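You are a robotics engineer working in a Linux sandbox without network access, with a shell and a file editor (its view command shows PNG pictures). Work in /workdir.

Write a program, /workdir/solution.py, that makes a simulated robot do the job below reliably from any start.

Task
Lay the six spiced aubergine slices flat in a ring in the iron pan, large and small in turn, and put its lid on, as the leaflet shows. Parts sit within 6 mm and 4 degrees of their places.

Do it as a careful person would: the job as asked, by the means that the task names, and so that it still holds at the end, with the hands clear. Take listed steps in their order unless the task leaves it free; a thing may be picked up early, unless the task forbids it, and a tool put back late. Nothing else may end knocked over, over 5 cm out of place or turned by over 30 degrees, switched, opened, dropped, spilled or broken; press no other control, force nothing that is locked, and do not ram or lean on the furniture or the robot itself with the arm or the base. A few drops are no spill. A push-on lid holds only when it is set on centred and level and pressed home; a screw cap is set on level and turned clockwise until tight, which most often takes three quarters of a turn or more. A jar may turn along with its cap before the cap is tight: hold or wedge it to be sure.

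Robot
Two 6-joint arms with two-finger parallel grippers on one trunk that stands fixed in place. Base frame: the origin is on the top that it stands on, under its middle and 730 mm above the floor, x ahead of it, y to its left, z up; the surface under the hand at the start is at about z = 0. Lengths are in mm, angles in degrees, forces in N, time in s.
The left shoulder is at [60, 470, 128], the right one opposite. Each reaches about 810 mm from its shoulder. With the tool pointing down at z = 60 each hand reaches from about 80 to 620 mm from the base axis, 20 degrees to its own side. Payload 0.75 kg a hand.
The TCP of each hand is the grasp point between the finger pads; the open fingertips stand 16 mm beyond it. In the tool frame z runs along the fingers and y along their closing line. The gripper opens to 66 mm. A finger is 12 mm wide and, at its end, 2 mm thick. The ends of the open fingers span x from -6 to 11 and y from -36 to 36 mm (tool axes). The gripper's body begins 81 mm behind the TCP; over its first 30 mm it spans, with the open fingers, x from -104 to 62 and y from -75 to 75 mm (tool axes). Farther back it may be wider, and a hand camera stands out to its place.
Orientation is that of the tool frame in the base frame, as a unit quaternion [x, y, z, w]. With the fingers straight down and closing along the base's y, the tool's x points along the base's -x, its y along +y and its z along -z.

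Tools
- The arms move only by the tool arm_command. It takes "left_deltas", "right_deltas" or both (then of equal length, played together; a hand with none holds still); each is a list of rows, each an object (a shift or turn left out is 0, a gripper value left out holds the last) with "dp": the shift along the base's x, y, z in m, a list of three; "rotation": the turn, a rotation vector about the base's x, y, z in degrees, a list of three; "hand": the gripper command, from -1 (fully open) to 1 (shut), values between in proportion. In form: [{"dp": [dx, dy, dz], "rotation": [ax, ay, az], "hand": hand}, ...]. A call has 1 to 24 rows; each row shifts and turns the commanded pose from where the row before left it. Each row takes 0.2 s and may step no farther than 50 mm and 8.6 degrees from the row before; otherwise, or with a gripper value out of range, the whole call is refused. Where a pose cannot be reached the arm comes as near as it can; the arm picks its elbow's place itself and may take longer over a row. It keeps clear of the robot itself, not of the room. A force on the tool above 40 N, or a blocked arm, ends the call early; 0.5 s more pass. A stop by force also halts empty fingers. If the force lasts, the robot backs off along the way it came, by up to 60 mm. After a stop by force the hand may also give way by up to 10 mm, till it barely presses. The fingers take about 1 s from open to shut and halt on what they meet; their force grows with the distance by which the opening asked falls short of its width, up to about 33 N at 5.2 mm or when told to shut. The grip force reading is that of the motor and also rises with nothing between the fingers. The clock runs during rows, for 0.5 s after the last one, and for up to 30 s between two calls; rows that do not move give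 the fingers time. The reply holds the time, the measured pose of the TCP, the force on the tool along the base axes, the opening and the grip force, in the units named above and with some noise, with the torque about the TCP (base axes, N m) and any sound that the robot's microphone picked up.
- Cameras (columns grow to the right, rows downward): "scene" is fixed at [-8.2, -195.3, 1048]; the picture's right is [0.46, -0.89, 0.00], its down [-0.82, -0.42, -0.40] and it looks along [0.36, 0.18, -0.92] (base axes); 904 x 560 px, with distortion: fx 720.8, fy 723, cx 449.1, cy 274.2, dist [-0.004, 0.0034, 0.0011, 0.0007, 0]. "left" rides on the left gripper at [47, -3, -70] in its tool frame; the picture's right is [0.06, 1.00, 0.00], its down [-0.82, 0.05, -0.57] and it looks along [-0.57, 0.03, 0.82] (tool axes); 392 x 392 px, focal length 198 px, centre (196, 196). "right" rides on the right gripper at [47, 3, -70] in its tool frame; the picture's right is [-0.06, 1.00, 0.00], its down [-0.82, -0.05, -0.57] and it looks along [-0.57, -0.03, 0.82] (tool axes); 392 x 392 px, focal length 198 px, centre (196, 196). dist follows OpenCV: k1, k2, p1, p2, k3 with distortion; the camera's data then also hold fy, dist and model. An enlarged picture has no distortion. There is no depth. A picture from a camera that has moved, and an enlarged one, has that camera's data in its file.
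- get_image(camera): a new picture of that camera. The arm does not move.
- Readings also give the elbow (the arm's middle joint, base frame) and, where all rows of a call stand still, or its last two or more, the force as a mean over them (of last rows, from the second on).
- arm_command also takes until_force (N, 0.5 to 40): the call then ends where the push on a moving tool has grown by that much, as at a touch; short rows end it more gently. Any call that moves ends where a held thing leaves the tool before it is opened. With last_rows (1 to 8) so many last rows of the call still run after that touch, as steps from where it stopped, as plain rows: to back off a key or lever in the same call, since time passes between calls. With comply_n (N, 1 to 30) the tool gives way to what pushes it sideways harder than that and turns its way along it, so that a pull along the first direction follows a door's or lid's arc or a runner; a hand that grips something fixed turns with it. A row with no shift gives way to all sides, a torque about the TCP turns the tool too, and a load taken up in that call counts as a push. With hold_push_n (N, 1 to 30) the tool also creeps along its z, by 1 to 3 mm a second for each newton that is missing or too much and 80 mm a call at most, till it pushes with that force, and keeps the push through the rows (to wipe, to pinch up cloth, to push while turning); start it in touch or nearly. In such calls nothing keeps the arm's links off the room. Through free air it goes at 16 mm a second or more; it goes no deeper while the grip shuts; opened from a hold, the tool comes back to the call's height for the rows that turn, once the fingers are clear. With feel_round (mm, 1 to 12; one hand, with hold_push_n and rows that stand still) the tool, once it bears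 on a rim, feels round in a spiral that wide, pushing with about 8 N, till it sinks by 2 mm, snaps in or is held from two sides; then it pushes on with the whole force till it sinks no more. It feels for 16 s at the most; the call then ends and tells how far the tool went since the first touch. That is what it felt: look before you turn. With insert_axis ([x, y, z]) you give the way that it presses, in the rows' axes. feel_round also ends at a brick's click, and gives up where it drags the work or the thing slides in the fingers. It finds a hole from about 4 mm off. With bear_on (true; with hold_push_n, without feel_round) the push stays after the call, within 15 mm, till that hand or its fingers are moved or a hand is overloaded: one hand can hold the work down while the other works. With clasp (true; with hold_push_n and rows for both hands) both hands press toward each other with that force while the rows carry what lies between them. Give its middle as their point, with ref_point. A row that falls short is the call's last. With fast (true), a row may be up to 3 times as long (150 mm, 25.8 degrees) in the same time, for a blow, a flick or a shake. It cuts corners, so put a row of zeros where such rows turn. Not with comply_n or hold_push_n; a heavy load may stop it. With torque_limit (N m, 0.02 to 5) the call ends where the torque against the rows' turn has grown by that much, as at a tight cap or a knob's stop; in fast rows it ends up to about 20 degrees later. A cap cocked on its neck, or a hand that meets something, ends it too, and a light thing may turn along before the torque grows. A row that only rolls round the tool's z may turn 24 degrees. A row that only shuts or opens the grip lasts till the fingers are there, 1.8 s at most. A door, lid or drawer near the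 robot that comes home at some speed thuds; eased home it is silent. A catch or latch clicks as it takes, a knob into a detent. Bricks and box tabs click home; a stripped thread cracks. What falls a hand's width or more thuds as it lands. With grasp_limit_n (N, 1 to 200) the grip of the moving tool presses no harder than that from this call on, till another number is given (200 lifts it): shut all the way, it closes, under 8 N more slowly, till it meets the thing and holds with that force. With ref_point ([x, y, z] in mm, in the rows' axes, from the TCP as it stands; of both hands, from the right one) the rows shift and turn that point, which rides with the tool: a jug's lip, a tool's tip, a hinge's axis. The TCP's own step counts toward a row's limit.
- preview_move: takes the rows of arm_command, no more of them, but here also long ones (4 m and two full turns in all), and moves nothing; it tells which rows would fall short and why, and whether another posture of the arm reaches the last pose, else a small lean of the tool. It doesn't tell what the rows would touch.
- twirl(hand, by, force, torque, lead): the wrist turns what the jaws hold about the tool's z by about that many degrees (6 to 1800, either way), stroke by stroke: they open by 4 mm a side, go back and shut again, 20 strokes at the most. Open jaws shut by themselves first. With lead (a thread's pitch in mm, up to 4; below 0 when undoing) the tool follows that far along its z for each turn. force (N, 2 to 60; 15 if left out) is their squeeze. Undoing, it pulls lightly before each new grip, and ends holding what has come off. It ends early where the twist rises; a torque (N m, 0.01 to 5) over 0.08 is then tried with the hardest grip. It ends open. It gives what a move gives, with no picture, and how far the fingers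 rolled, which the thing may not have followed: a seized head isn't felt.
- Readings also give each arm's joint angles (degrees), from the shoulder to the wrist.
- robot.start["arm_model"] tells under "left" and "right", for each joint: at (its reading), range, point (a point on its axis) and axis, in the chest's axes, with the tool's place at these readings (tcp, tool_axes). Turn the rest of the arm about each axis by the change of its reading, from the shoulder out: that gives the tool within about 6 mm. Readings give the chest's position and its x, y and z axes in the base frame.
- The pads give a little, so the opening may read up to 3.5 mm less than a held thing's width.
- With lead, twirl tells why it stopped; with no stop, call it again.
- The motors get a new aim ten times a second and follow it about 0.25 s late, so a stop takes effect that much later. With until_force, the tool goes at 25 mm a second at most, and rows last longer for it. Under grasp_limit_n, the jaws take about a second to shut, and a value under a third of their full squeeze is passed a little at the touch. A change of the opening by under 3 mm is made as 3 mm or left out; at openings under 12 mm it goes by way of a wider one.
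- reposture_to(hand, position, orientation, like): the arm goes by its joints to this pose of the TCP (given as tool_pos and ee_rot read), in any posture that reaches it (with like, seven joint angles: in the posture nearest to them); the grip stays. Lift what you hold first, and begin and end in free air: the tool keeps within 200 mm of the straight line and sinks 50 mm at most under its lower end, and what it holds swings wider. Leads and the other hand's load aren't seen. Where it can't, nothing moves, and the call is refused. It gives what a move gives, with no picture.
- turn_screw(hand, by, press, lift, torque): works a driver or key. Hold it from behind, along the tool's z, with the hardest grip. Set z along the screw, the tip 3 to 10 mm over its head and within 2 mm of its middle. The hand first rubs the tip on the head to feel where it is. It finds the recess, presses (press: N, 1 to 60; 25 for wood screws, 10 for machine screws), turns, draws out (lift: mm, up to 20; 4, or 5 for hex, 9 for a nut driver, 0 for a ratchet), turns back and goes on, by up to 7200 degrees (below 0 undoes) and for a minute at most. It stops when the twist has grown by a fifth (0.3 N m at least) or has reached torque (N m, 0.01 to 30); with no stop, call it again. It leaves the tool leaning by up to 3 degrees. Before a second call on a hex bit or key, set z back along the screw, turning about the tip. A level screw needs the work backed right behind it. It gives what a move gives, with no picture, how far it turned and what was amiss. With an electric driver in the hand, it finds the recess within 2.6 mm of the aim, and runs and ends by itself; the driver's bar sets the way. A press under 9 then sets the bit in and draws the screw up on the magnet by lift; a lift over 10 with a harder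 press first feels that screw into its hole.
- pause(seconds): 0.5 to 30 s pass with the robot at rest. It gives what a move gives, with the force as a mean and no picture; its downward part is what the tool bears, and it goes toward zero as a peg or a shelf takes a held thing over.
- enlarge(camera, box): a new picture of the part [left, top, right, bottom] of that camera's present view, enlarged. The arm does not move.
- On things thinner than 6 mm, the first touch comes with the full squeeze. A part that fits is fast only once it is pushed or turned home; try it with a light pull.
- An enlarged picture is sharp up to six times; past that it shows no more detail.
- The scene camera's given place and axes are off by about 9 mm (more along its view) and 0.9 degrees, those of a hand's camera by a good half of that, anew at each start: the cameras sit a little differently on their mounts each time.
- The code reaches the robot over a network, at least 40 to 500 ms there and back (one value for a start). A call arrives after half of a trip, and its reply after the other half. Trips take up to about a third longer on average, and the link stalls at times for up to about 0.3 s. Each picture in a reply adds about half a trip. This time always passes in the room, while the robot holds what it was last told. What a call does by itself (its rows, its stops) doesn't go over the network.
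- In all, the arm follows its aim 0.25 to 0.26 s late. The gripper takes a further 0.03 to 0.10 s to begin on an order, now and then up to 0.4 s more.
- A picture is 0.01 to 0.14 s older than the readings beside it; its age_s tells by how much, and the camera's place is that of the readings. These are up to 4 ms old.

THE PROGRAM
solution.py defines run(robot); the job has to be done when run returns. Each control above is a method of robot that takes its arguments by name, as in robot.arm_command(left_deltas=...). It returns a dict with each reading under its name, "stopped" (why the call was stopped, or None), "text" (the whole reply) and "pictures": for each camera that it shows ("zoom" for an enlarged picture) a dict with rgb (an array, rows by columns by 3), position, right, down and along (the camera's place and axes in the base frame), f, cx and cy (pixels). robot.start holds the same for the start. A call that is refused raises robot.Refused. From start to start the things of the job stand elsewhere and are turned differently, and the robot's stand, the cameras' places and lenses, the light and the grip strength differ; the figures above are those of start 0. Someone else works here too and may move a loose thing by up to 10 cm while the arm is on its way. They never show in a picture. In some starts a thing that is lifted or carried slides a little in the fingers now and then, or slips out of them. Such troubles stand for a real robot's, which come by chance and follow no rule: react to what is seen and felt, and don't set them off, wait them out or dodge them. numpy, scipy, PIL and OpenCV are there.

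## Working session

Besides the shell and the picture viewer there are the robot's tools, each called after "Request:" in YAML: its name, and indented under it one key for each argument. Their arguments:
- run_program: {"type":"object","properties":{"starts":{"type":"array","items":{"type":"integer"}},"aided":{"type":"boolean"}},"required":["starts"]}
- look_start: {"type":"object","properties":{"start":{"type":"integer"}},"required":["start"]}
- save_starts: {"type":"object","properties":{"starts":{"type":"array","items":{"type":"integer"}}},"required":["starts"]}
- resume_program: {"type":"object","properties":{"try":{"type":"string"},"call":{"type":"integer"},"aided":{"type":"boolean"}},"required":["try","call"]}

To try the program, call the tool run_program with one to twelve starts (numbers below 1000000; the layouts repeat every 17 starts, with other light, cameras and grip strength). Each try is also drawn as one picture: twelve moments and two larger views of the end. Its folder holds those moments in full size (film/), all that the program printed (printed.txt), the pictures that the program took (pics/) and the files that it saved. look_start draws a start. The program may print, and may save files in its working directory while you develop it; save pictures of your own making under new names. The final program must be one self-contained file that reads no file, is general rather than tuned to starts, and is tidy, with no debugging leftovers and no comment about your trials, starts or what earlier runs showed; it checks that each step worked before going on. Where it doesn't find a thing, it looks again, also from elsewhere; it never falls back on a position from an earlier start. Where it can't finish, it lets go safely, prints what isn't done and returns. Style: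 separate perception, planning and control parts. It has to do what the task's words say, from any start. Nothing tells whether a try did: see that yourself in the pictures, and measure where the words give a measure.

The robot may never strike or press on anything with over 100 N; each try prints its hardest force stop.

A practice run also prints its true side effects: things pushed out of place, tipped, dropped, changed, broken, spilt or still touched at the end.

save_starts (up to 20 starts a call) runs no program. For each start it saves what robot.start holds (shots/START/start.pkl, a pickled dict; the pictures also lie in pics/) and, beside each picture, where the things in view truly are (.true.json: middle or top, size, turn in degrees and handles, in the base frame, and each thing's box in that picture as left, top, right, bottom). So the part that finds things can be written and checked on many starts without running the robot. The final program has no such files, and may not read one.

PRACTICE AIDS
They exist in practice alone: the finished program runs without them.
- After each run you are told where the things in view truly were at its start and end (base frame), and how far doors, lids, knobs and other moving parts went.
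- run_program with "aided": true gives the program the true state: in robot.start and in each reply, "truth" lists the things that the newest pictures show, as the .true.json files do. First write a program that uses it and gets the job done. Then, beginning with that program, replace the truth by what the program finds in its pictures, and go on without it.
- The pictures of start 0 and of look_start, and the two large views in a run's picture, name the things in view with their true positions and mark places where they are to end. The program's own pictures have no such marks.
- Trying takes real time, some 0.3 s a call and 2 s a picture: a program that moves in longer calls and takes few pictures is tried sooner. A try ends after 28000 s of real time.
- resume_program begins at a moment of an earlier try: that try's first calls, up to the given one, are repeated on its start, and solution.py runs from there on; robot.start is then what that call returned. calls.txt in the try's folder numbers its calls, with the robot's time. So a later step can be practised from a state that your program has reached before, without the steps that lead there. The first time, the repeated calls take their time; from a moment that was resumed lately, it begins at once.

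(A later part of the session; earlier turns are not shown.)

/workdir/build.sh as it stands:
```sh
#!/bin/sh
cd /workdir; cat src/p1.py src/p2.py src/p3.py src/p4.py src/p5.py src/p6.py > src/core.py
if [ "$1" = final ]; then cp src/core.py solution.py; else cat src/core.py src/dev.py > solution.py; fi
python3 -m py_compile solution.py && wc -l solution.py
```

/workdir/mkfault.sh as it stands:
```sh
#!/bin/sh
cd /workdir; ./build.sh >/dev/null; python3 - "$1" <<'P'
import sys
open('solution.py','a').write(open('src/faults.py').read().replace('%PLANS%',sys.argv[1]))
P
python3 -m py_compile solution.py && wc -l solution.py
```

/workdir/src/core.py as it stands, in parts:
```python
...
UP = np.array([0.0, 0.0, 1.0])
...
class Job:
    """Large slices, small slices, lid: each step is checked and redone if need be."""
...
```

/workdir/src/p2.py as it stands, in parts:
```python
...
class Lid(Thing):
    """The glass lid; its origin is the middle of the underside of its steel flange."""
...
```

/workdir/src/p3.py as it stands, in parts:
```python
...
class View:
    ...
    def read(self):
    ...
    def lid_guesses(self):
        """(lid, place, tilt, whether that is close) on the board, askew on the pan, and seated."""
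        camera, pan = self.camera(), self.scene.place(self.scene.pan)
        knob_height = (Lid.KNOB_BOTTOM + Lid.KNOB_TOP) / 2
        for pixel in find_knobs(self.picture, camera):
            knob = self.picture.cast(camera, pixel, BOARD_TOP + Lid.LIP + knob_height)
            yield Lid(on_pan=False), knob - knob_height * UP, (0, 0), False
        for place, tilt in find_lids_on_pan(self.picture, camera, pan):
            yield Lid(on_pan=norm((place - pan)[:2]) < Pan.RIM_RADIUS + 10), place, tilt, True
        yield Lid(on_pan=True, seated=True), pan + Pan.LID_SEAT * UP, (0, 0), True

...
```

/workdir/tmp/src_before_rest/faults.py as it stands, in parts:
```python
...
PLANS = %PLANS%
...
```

```bash
cd /workdir; grep -n -E "pic (39|4[0-9]) |TAKE Lid|>>" runs/022_start302/dev.txt; echo; grep -n -E "pic (39|4[0-9]) |TAKE Lid|>>" runs/023_start327/dev.txt; echo;  grep -n -E "pic (39|4[0-9]|5[0-9]) |TAKE Lid|>>" runs/022_start304/dev.txt
```

```text
131:  pic 39 t=252 r [358.1 -32.5 149.7] d [ 0.2 -0.7 -0.3] n=6 Pan:0.65/0.90 lar:0.75/1.00 lar:1.00/1.00 sma:1.00/1.00 sma:0.93/1.00 sma:1.00/1.00 lar:1.00/1.00
133:  pic 40 t=256 r [ 300.3 -318.5  220.5] d [-1.1 -0.6  1.3] n=6 Lid:0.93/0.94 Pan:0.10/0.81 sma:0.47/0.95
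135:  pic 41 t=260 r [ 337.7 -325.7  184.4] d [ 0.9 -0.2 -0.3] n=6 Lid:0.89/0.96
137:  pic 42 t=264 r [321.2 -51.2 210.5] d [-0.4  0.8  0.2] n=6 Pan:0.80/0.91 lar:1.00/1.00 sma:1.00/1.00 sma:1.00/1.00 sma:0.78/0.97 lar:1.00/1.00 lar:1.00/1.00
139:  pic 43 t=268 r [324.8 -18.9 149.1] d [ 0.6 -0.2 -0.2] n=6 Pan:0.63/0.93 lar:1.00/1.00 sma:1.00/1.00 sma:1.00/1.00 sma:0.78/0.97 lar:0.88/1.00 lar:1.00/1.00
141:  pic 44 t=272 r [355.6 -33.5 150.8] d [-0.  -0.2  0.2] n=6 Pan:0.64/0.88 lar:1.00/1.00 sma:1.00/1.00 sma:0.88/1.00 sma:1.00/1.00 lar:1.00/1.00 lar:0.80/0.97
142:TAKE Lid [ 381.1 -319.8   19.8   -0.4    0.7    0.     0. ] lean 9 cost 0.0
144:  pic 45 t=280 r [ 384.1 -319.5  143.9] d [-0.4 -0.6  0. ] n=6 Lid:0.69/0.97
146:  pic 46 t=283 r [ 383.2 -318.7   98.5] d [-0.5 -0.6 -0.6] n=6 Lid:0.60/0.99
152:  pic 47 t=294 r [348.6   2.1 135.4] d [-0.3  0.8 -0.7] n=6 Pan:0.24/0.92 sma:0.60/1.00 sma:0.62/1.00 sma:1.00/1.00 lar:1.00/1.00 lar:1.00/1.00 held [ 8.1 -0.5 47.3] [-0.3  0.7]
154:  pic 48 t=301 r [350.4   1.4 129.8] d [-0.2 -0.  -0.1] n=6 Pan:0.23/0.97 sma:0.60/0.96 sma:0.57/1.00 sma:1.00/1.00 lar:1.00/1.00 lar:1.00/0.95 held [ 8.1 -0.5 47.3] [-0.3  0.7]
160:  pic 49 t=312 r [314.  -28.8 228.4] d [-0.5  0.4  1.8] n=6 Lid:0.86/0.85 Pan:0.70/0.87 lar:0.65/1.00 sma:1.00/1.00 sma:0.65/1.00 sma:1.00/1.00 lar:1.00/1.00 lar:1.00/0.97
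165:>> Done.

134:  pic 39 t=290 r [354.  -43.6 159. ] d [ 1.3 -2.7 -0.6] n=6 Pan:0.64/0.90 lar:1.00/1.00 lar:0.85/0.97 sma:1.00/1.00 lar:0.88/1.00 sma:0.93/1.00 sma:1.00/1.00
136:  pic 40 t=295 r [ 287.  -321.1  229.5] d [-0.9  0.3  1.4] n=6 Pan:0.34/0.90 sma:0.53/0.95
138:  pic 41 t=298 r [ 266.4 -346.4  231.1] d [-0.2 -0.2 -0.4] n=6 Lid:0.86/0.70 Pan:0.35/0.90 sma:0.57/1.00
140:  pic 42 t=302 r [ 328.7 -346.5  200.6] d [ 0.1  0.2 -0.1] n=6 
142:  pic 43 t=307 r [ 342.2 -395.8  207. ] d [-1.1 -2.7  3.5] n=6 Lid:0.89/0.95
143:TAKE Lid [ 388.1 -350.9   23.3   -0.7   -2.8    0.    -0. ] lean 9 cost 0.0
145:  pic 44 t=313 r [ 386.6 -347.3  135.7] d [-0.4  0.7 -2.4] n=6 Lid:0.64/0.97
147:  pic 45 t=316 r [ 390.7 -349.6  101.1] d [ 2.3  0.  -0.4] n=6 Lid:0.52/1.00
151:>> FAULT drop Lid 0.88
155:>> Trouble: fake slip
157:  pic 46 t=338 r [305.9 -61.2 222.5] d [-3.7 -1.9 -2.7] n=6 Lid:0.60/0.96 Pan:0.63/0.93 lar:1.00/1.00 lar:1.00/1.00 sma:0.57/1.00 lar:1.00/1.00 sma:0.50/1.00 sma:1.00/1.00
159:  pic 47 t=343 r [309.8 -16.3 158.7] d [-0.1  1.  -0.7] n=6 Pan:0.56/0.89 lar:0.57/0.96 lar:1.00/1.00 sma:0.53/1.00 lar:1.00/1.00 sma:0.68/1.00 sma:0.85/1.00
161:  pic 48 t=350 r [350.5 -42.7 159.8] d [ 0.6 -1.4  0.5] n=6 Pan:0.55/0.82 lar:1.00/0.97 lar:0.78/1.00 sma:0.55/1.00 lar:0.95/0.97 sma:0.60/1.00 sma:1.00/1.00
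163:  pic 49 t=356 r [ 306.1 -167.5  230.6] d [0.8 1.6 0.4] n=6 Lid:0.89/0.95 Pan:0.60/0.92 lar:0.75/1.00 lar:0.80/0.97 sma:0.57/1.00 sma:0.62/1.00
164:TAKE Lid [ 358.5 -146.    50.2   16.2    1.1   -0.     0.1] lean 9 cost 0.3
186:>> Done.

131:  pic 39 t=267 r [359.6 -50.9 160.7] d [-0.  -0.9 -0.9] n=6 Pan:0.65/0.91 lar:1.00/1.00 lar:1.00/1.00 sma:0.97/1.00 sma:1.00/1.00 sma:1.00/1.00 lar:1.00/1.00
133:  pic 40 t=272 r [ 286.4 -323.5  236.1] d [-0.5 -1.   1.7] n=6 Lid:0.90/0.91 Pan:0.36/0.92 sma:0.68/0.96
135:  pic 41 t=275 r [ 309.9 -323.1  205.1] d [ 0.5  0.2 -0.5] n=6 Lid:0.88/0.99
136:TAKE Lid [ 331.6 -319.5   19.5   -0.5    0.4    0.    -0.1] lean 9 cost 0.0
138:  pic 42 t=281 r [ 333.5 -319.9  140.1] d [-0.5 -0.6 -0.7] n=6 Lid:0.65/0.83
140:  pic 43 t=284 r [ 333.1 -316.4   97.2] d [ 0.4  0.2 -0.4] n=6 Lid:0.51/0.76
146:>> Trouble: stopped in row 8 (right hand): the held thing left the tool; the commanded pose is now the measured one
148:  pic 44 t=298 r [319.1 -62.9 232.2] d [-0.8  0.9  1. ] n=6 Pan:0.80/0.93 lar:1.00/1.00 lar:1.00/1.00 sma:1.00/1.00 sma:1.00/1.00 sma:1.00/1.00 lar:1.00/1.00
150:  pic 45 t=301 r [316.9 -22.9 165.4] d [ 0.2  0.2 -0.7] n=6 Pan:0.64/0.91 lar:1.00/1.00 lar:1.00/1.00 sma:1.00/1.00 sma:0.80/1.00 sma:1.00/1.00 lar:1.00/1.00
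152:  pic 46 t=307 r [354.7 -46.9 164.5] d [-0.2 -0.2 -0.3] n=6 Pan:0.63/0.91 lar:0.90/0.97 lar:1.00/1.00 sma:1.00/1.00 sma:1.00/1.00 sma:1.00/1.00 lar:1.00/1.00
154:  pic 47 t=311 r [ 286.7 -325.2  233. ] d [-0.4 -0.7  0.8] n=6 Lid:0.87/0.94 Pan:0.35/0.88 sma:0.62/1.00
156:  pic 48 t=315 r [ 303.5 -326.7  206.4] d [ 0.1  0.  -0.3] n=6 Lid:0.88/0.98
157:TAKE Lid [ 327.  -323.8   19.2   -0.4    0.5    0.    -0.1] lean 9 cost 0.0
159:  pic 49 t=320 r [ 328.1 -324.2  140. ] d [-0.5 -0.5 -0.7] n=6 Lid:0.65/0.87
161:  pic 50 t=323 r [ 328.4 -322.    96.8] d [ 1.4  0.5 -0.6] n=6 Lid:0.52/1.00
167:  pic 51 t=335 r [357.9   1.  130.8] d [-0.4  1.1  0.9] n=6 Pan:0.20/1.00 lar:1.00/1.00 sma:0.42/0.88 sma:1.00/1.00 lar:0.53/1.00 held [ 7.5 -0.8 46.7] [-0.5  0.6]
169:  pic 52 t=341 r [356.1   1.5 127.7] d [-0.2 -0.1 -0.1] n=6 Pan:0.18/1.00 lar:1.00/1.00 sma:0.42/0.94 sma:1.00/1.00 lar:0.53/1.00 held [ 7.5 -0.8 46.7] [-0.5  0.6]
175:  pic 53 t=354 r [312.  -29.4 237.9] d [-0.5  0.2  1.8] n=6 Lid:0.85/0.89 Pan:0.77/0.87 lar:1.00/0.97 lar:0.55/1.00 sma:1.00/0.97 sma:1.00/1.00 sma:1.00/1.00 lar:1.00/1.00
177:  pic 54 t=359 r [351.4 -58.  237.8] d [ 0.4 -0.4 -0.3] n=6 Lid:0.84/0.76 Pan:0.70/0.77 lar:1.00/1.00 lar:0.78/1.00 sma:1.00/0.93 sma:0.45/1.00 sma:1.00/1.00 lar:1.00/1.00
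180:>> Done.
```

```bash
cd /workdir/tmp; ./lim replay.py s.png 023_start327:40,41,42,43
```

```text
pic 40 r [ 287.  -321.2  229.5] n=6 Pan:0.34/0.90 sma:0.53/0.95
pic 41 r [ 266.4 -346.4  231.1] n=6 Lid:0.86/0.70 Pan:0.35/0.90 sma:0.57/1.00
pic 42 r [ 328.7 -346.5  200.6] n=6 
pic 43 r [ 342.1 -395.8  207. ] n=6 Lid:0.89/0.95
```

View /workdir/tmp/s.png

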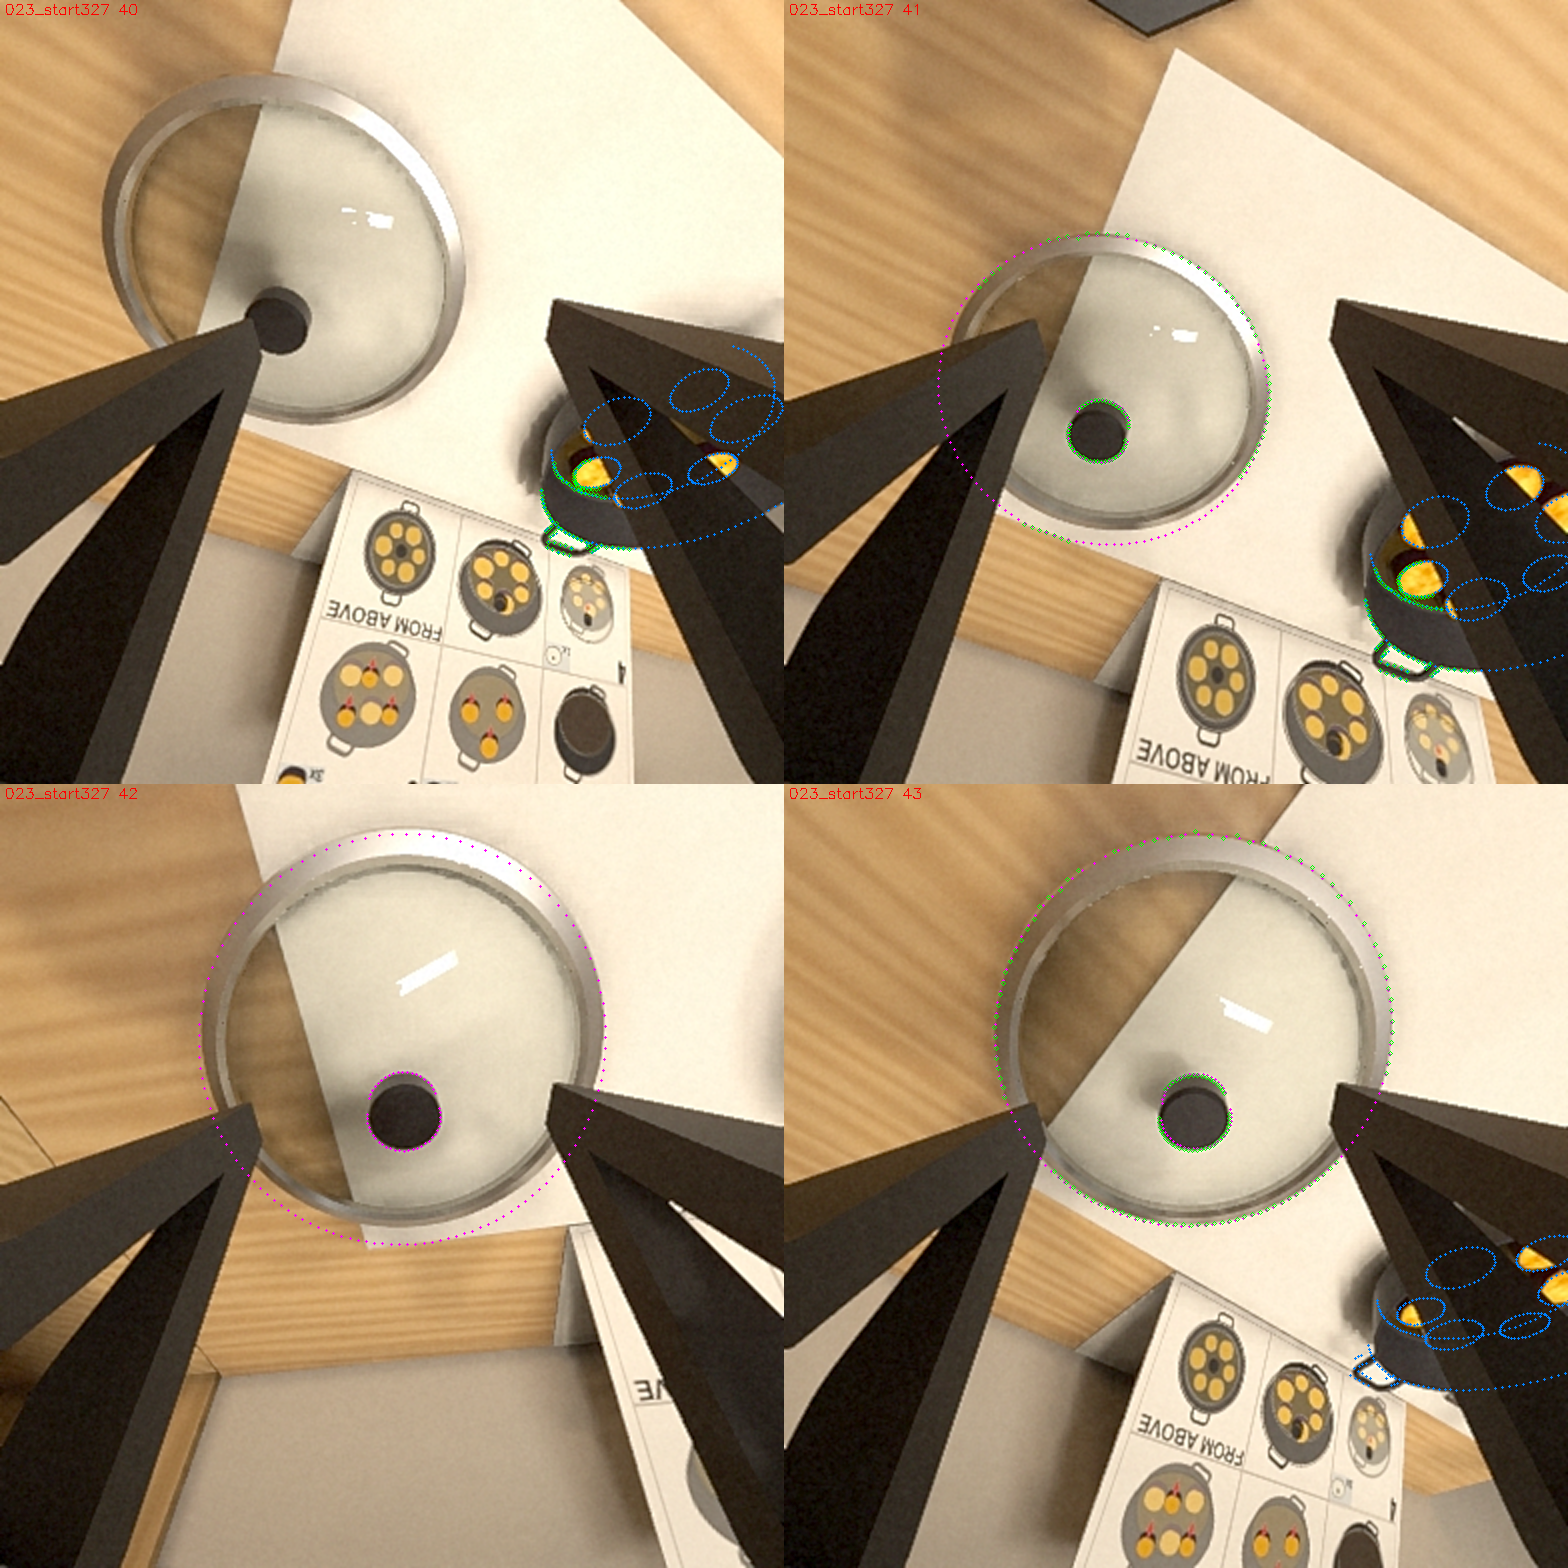

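```bash
cd /workdir; python3 - <<'P'
s=open('src/p3.py').read()
s=s.replace("""            yield Lid(on_pan=False), knob - knob_height * UP, (0, 0), False
""","""            for close in (True, False):
                yield Lid(on_pan=False), knob - knob_height * UP, (0, 0), close
""")
open('src/p3.py','w').write(s)
P
./build.sh; cd tmp;  time ./lim lidlab.py '023_start327' '023_start324' '023_start320' '024*'
```

```text
1850 solution.py
023_start320 
  [370,0] 40:0.97(8) 41:0.99(8) 42:0.98(7) 43:1.00(6) 
  [167,16] 44:- 45:- 46:- 47:0.87(3) 48:0.71(13) 49:0.87(4) 50:0.94(3) 51:- 52:0.94(3) 53:0.97(3) 54:0.86(2) 55:0.86(2) 
  [0,0] 58:S0.87(1) 59:S0.87(1) 15s
023_start324 
  [295,0] 44:0.96(1) 45:0.89(2) 46:0.98(2) 47:1.00(2) 
  [159,16] 48:- 49:- 50:- 51:0.81(12) 52:0.78(11) 53:0.70(8) 54:0.74(4) 55:- 56:0.95(2) 57:0.85(2) 58:0.81(1) 59:0.85(1) 
  [1,0] 62:S0.79(2) 63:S0.84(1) 14s
023_start327 
  [356,0] 40:- 41:0.96(6) 42:0.93(6) 43:0.95(7) 44:0.98(7) 45:1.00(8) 
  [157,16] 46:0.78(3) 47:- 48:- 49:0.96(3) 50:0.75(3) 51:0.83(3) 
  [1,0] 54:S0.89(1) 55:S0.88(1) 12s
024_start330 
  [325,0] 4:0.90(3) 5:0.97(4) 6:1.00(4) 
  [100,20] 7:P0.80(1) 8:P0.80(1) 9:P0.85(1) 10:P0.69(1) 11:P0.68(1) 12:P0.81(1) 13:P0.82(1) 14:P0.83(1) 
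  [89,22] 15:P0.77(1) 16:P0.79(1) 17:P0.83(1) 18:P0.67(1) 19:P0.75(1) 20:P0.66(1) 21:P0.79(1) 22:P0.83(1) 
  [121,18] 23:P0.73(1) 24:P0.88(1) 25:P0.87(0) 26:- 27:P0.79(1) 28:P0.72(1) 29:P0.89(1) 30:P0.81(1) 
  [33,9] 31:P0.85(1) 32:P0.72(2) 33:P0.71(2) 34:- 35:P0.67(3) 36:P0.83(2) 37:P0.90(2) 38:P0.82(2) 
  [27,7] 39:P0.83(1) 40:- 41:P0.73(1) 42:- 43:- 44:P0.82(1) 45:P0.89(1) 46:P0.85(1) 
  [89,22] 47:P0.83(1) 48:P0.80(1) 49:P0.77(1) 50:- 51:P0.67(5) 52:P0.78(3) 53:P0.84(3) 54:P0.85(3) 
  [22,6] 55:P0.89(1) 56:- 57:P0.73(1) 58:- 59:P0.69(2) 60:P0.88(1) 61:P0.98(1) 62:P0.85(1) 12s
024_start331 
  [300,0] 3:0.96(3) 4:0.97(4) 5:1.00(4) 
  [91,21] 6:P0.69(2) 7:P0.80(1) 8:P0.84(1) 9:- 10:P0.81(1) 11:P0.70(1) 12:P0.81(1) 13:P0.84(1) 14:- 15:- 16:- 17:P0.67(6) 18:- 19:- 20:P0.73(3) 21:P0.84(2) 22:- 23:P0.72(2) 24:- 25:P0.76(1) 26:- 27:- 28:- 29:P0.72(5) 30:- 31:P0.73(1) 32:- 33:P0.76(1) 34:- 35:- 36:- 37:- 38:- 39:- 40:P0.74(1) 41:- 42:P0.75(1) 43:- 44:P0.76(1) 45:- 46:- 47:P0.68(1) 48:- 49:P0.67(1) 50:P0.76(1) 51:P0.88(1) 52:- 53:P0.69(1) 54:- 55:- 56:- 57:- 58:- 59:P0.77(1) 60:P0.86(1) 61:- 62:- 63:- 64:- 65:- 66:- 67:P0.73(1) 68:P0.67(1) 69:P0.80(1) 70:- 32s
024_start332 
  [321,0] 3:1.00(4) 4:0.95(4) 5:0.98(4) 
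  [88,21] 6:P0.78(1) 7:P0.70(1) 8:P0.89(1) 9:- 10:P0.81(1) 11:P0.78(1) 12:P0.76(1) 13:P0.71(1) 
  [51,0] 14:P0.70(1) 15:P0.85(1) 16:P0.92(1) 17:P0.83(1) 18:P0.90(1) 19:P0.71(1) 20:P0.88(1) 21:P0.88(1) 
  [13,4] 22:P0.81(2) 23:P0.87(2) 24:P0.92(1) 25:P0.76(2) 26:P0.80(1) 27:P0.84(1) 28:P0.93(1) 29:P0.93(1) 30:P0.90(2) 
  [124,18] 31:P0.73(1) 32:P0.87(1) 33:P0.84(1) 34:- 35:P0.75(1) 36:P0.74(1) 37:P0.77(1) 38:P0.73(1) 
  [98,20] 39:P0.68(2) 40:P0.88(2) 41:P0.80(1) 42:- 43:P0.81(1) 44:P0.68(1) 45:P0.85(1) 46:P0.75(1) 
  [22,6] 47:P0.79(1) 48:P0.90(2) 49:P0.92(1) 50:P0.71(1) 51:P0.85(1) 52:P0.81(1) 53:P0.98(1) 54:P0.97(1) 
  [47,0] 55:P0.75(1) 56:P0.80(1) 57:P0.98(1) 58:P0.86(1) 59:P0.89(1) 60:P0.74(1) 61:P0.88(1) 62:P0.90(1) 17s
024_start333 
  [329,0] 3:0.97(1) 4:0.97(1) 5:1.00(1) 
  [124,18] 6:- 7:- 8:- 9:- 10:P0.79(3) 11:P0.74(2) 12:P0.87(2) 13:P0.71(2) 
  [41,0] 14:P0.71(5) 15:P0.68(5) 16:P0.87(5) 17:- 18:P0.83(4) 19:P0.75(3) 20:P0.97(3) 21:P0.93(3) 
  [17,5] 22:P0.91(2) 23:P0.73(1) 24:P0.69(1) 25:- 26:P0.75(2) 27:P0.89(2) 28:P0.97(2) 29:P0.93(2) 
  [87,22] 30:P0.79(1) 31:P0.72(1) 32:P0.80(1) 33:P0.76(1) 34:P0.71(2) 35:P0.80(2) 36:P0.86(2) 37:P0.78(2) 
  [23,6] 38:P0.83(2) 39:P0.68(1) 40:P0.77(1) 41:- 42:P0.72(1) 43:P0.82(2) 44:P0.96(2) 45:P0.95(2) 
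  [90,21] 46:P0.81(9) 47:P0.68(8) 48:P0.84(7) 49:- 50:P0.75(3) 51:P0.76(3) 52:P0.86(3) 53:P0.82(3) 
  [100,20] 54:P0.74(2) 55:P0.76(2) 56:P0.87(2) 57:P0.70(2) 58:P0.66(3) 59:P0.80(2) 60:P0.80(2) 61:P0.85(2) 15s
real	1m58.487s
user	1m56.873s
sys	0m2.282s
```

```bash
cd /workdir; cat >> src/faults.py <<'P'
_tol = Job.tolerance
def _tol2(self, target):
    if PLANS.get('lax') and target != 'lid' and self.tries['lid'] == 0: return 15
    return _tol(self, target)
Job.tolerance = _tol2
P
./mkfault.sh "{'lax':1,('lay','Slice',4):('mislay',(8,10))}"
```

```text
1903 solution.py
```

Request:
run_program:
  starts: [340,341,342,343]
  aided: true

```text
start 340: the program ran to its end; ended at 321 s after 189 calls; force stops 0; side effects: none; picture: runs/025_start340/film.png
truly, at the start (base frame, mm): iron pan middle [343.0, 22.0, 37.0], turned -88.0 degrees; large spiced slice middle [242.0, 316.0, 25.0], turned -88.0 degrees; small spiced slice middle [244.0, 233.0, 25.0], turned -18.0 degrees; large spiced slice middle [332.0, 235.0, 25.0], turned 52.0 degrees; small spiced slice middle [418.0, 322.0, 25.0], turned 122.0 degrees; large spiced slice middle [420.0, 237.0, 25.0], turned -168.0 degrees; small spiced slice middle [330.0, 319.0, 25.0], turned -98.0 degrees; domed pan lid middle [349.0, -279.0, 43.0], turned -162.0 degrees; red towel middle [271.0, 478.0, 25.0], its own corners [[364.0, 406.0, 1.0], [257.0, 498.0, 1.0], [221.0, 412.0, 1.0], [352.0, 522.0, 1.0]], 21% lying open; slice tray middle [331.0, 277.0, 18.0], turned -88.0 degrees
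truly, at the end (base frame, mm): iron pan middle [343.0, 22.0, 37.0], turned -88.0 degrees; large spiced slice middle [397.0, 57.0, 25.0], turned -40.0 degrees; small spiced slice middle [402.0, -7.0, 25.0], turned -61.0 degrees; large spiced slice middle [346.0, -42.0, 25.0], turned 31.0 degrees; small spiced slice middle [339.0, 88.0, 25.0], turned 120.0 degrees; large spiced slice middle [286.0, 54.0, 25.0], turned 133.0 degrees; small spiced slice middle [286.0, -16.0, 25.0], turned -66.0 degrees; domed pan lid middle [343.0, 21.0, 87.0], turned -136.0 degrees; red towel middle [271.0, 478.0, 25.0], its own corners [[364.0, 406.0, 1.0], [257.0, 498.0, 1.0], [221.0, 412.0, 1.0], [352.0, 522.0, 1.0]], 21% lying open; slice tray middle [331.0, 277.0, 18.0], turned -88.0 degrees
FAULT mislay Slice [-1.8 -8.2  0. ]
Done.
TRUE [0.8 1.1 2.  2.7 2.7 4.9] (array([ 0., -1.,  0.]), 0)
takes 7 warn 0   EST [1.2, 1.7, 2.6, 2.9, 3.8, 5.5] pan [348.8  21.  -88.2] lid [-0.1 -0.7 -0.3] [-0. -0.]

start 341: the program ran to its end; ended at 534 s after 266 calls; force stops 0; side effects: none; picture: runs/025_start341/film.png
truly, at the start (base frame, mm): iron pan middle [347.0, 11.0, 37.0], turned -89.0 degrees; large spiced slice middle [250.0, 306.0, 25.0], turned -89.0 degrees; small spiced slice middle [251.0, 222.0, 25.0], turned -19.0 degrees; large spiced slice middle [339.0, 224.0, 25.0], turned 51.0 degrees; small spiced slice middle [425.0, 309.0, 25.0], turned 121.0 degrees; large spiced slice middle [427.0, 225.0, 25.0], turned -169.0 degrees; small spiced slice middle [338.0, 307.0, 25.0], turned -99.0 degrees; domed pan lid middle [255.0, -269.0, 43.0], turned -7.0 degrees; slice tray middle [338.0, 265.0, 18.0], turned -89.0 degrees; red towel middle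 [271.0, 478.0, 25.0], its own corners [[364.0, 406.0, 1.0], [257.0, 498.0, 1.0], [221.0, 412.0, 1.0], [352.0, 522.0, 1.0]], 21% lying open
truly, at the end (base frame, mm): iron pan middle [347.0, 11.0, 37.0], turned -89.0 degrees; large spiced slice middle [403.0, 45.0, 25.0], turned -42.0 degrees; small spiced slice middle [295.0, -22.0, 25.0], turned -43.0 degrees; large spiced slice middle [349.0, -54.0, 25.0], turned 31.0 degrees; small spiced slice middle [344.0, 74.0, 25.0], turned 120.0 degrees; large spiced slice middle [292.0, 41.0, 25.0], turned 137.0 degrees; small spiced slice middle [404.0, -20.0, 25.0], turned -164.0 degrees; domed pan lid middle [348.0, 9.0, 87.0], turned 5.0 degrees; red towel middle [271.0, 478.0, 25.0], its own corners [[364.0, 406.0, 1.0], [257.0, 498.0, 1.0], [221.0, 412.0, 1.0], [352.0, 522.0, 1.0]], 21% lying open; slice tray middle [338.0, 266.0, 18.0], turned -89.0 degrees; white styling board middle [343.0, -9.0, 6.0], turned -89.0 degrees
FAULT mislay Slice [-9.6  1.8  0. ]
Done.
TRUE [1.3 1.5 1.4 1.  2.1 2.9] (array([ 1., -2.,  0.]), 0)
takes 10 warn 0   EST [0.6, 3.1, 0.1, 2.3, 2.2, 1.5] pan [349.6  15.5 -88.5] lid [ 1.2 -1.  -0.1] [0. 0.]

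start 342: the program ran to its end; ended at 484 s after 267 calls; force stops 0; side effects: none; picture: runs/025_start342/film.png
truly, at the start (base frame, mm): iron pan middle [349.0, 14.0, 37.0], turned -90.0 degrees; large spiced slice middle [256.0, 311.0, 25.0], turned -90.0 degrees; small spiced slice middle [257.0, 227.0, 25.0], turned -20.0 degrees; large spiced slice middle [345.0, 228.0, 25.0], turned 50.0 degrees; small spiced slice middle [432.0, 311.0, 25.0], turned 120.0 degrees; large spiced slice middle [432.0, 227.0, 25.0], turned -170.0 degrees; small spiced slice middle [344.0, 311.0, 25.0], turned -100.0 degrees; domed pan lid middle [349.0, -352.0, 43.0], turned 66.0 degrees; slice tray middle [344.0, 269.0, 18.0], turned -90.0 degrees; red towel middle [271.0, 478.0, 25.0], its own corners [[364.0, 406.0, 1.0], [257.0, 498.0, 1.0], [221.0, 412.0, 1.0], [352.0, 522.0, 1.0]], 21% lying open
truly, at the end (base frame, mm): iron pan middle [349.0, 14.0, 37.0], turned -90.0 degrees; large spiced slice middle [404.0, 46.0, 25.0], turned -37.0 degrees; small spiced slice middle [405.0, -16.0, 25.0], turned -64.0 degrees; large spiced slice middle [350.0, -50.0, 25.0], turned 29.0 degrees; small spiced slice middle [351.0, 78.0, 25.0], turned 170.0 degrees; large spiced slice middle [295.0, 46.0, 25.0], turned -158.0 degrees; small spiced slice middle [292.0, -20.0, 25.0], turned -148.0 degrees; domed pan lid middle [347.0, 13.0, 87.0], turned 114.0 degrees; red towel middle [271.0, 478.0, 25.0], its own corners [[364.0, 406.0, 1.0], [257.0, 498.0, 1.0], [221.0, 412.0, 1.0], [352.0, 522.0, 1.0]], 21% lying open; slice tray middle [345.0, 269.0, 18.0], turned -90.0 degrees; white styling board middle [344.0, -6.0, 6.0], turned -90.0 degrees
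FAULT mislay Slice [-8.8  2.6  0. ]
Done.
TRUE [1.  0.4 1.4 2.1 2.  2.5] (array([-2., -1.,  0.]), 0)
takes 10 warn 0   EST [1.4, 0.5, 0.8, 2.4, 2.0, 3.2] pan [353.3  11.5 -91. ] lid [-2.  -0.5 -0.1] [0. 0.]

start 343: the program ran to its end; ended at 470 s after 260 calls; force stops 0; side effects: none; picture: runs/025_start343/film.png
truly, at the start (base frame, mm): iron pan middle [334.0, 21.0, 37.0], turned -93.0 degrees; large spiced slice middle [254.0, 322.0, 25.0], turned -93.0 degrees; small spiced slice middle [251.0, 238.0, 25.0], turned -23.0 degrees; large spiced slice middle [339.0, 234.0, 25.0], turned 47.0 degrees; small spiced slice middle [430.0, 314.0, 25.0], turned 117.0 degrees; large spiced slice middle [426.0, 230.0, 25.0], turned -173.0 degrees; small spiced slice middle [342.0, 318.0, 25.0], turned -103.0 degrees; domed pan lid middle [286.0, -314.0, 43.0], turned 90.0 degrees; red towel middle [271.0, 478.0, 25.0], its own corners [[364.0, 406.0, 1.0], [257.0, 498.0, 1.0], [221.0, 412.0, 1.0], [352.0, 522.0, 1.0]], 21% lying open; slice tray middle [340.0, 276.0, 18.0], turned -93.0 degrees
truly, at the end (base frame, mm): iron pan middle [334.0, 21.0, 37.0], turned -93.0 degrees; large spiced slice middle [280.0, 57.0, 25.0], turned -116.0 degrees; small spiced slice middle [390.0, -14.0, 25.0], turned -70.0 degrees; large spiced slice middle [392.0, 51.0, 25.0], turned 66.0 degrees; small spiced slice middle [338.0, 85.0, 25.0], turned 94.0 degrees; large spiced slice middle [332.0, -43.0, 25.0], turned 150.0 degrees; small spiced slice middle [277.0, -7.0, 25.0], turned 21.0 degrees; domed pan lid middle [334.0, 21.0, 87.0], turned 117.0 degrees; red towel middle [271.0, 478.0, 25.0], its own corners [[364.0, 406.0, 1.0],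 [257.0, 498.0, 1.0], [221.0, 412.0, 1.0], [352.0, 522.0, 1.0]], 21% lying open; slice tray middle [340.0, 276.0, 18.0], turned -93.0 degrees
FAULT mislay Slice [-4.2 -8.   0. ]
Done.
TRUE [1.4 1.4 1.2 2.3 0.7 1.1] (array([0., 0., 0.]), 0)
takes 10 warn 0   EST [0.8, 2.2, 2.2, 2.8, 1.2, 1.3] pan [332.3  18.7 -93. ] lid [ 0.2  0.5 -0. ] [-0.  0.]
```

```bash
cd /workdir; ./mkfault.sh "{('lay','Lid',0):('drop',(0.94,1.0)),('lay','Lid',1):('mislay',(8,30))}"
```

```text
1903 solution.py
```

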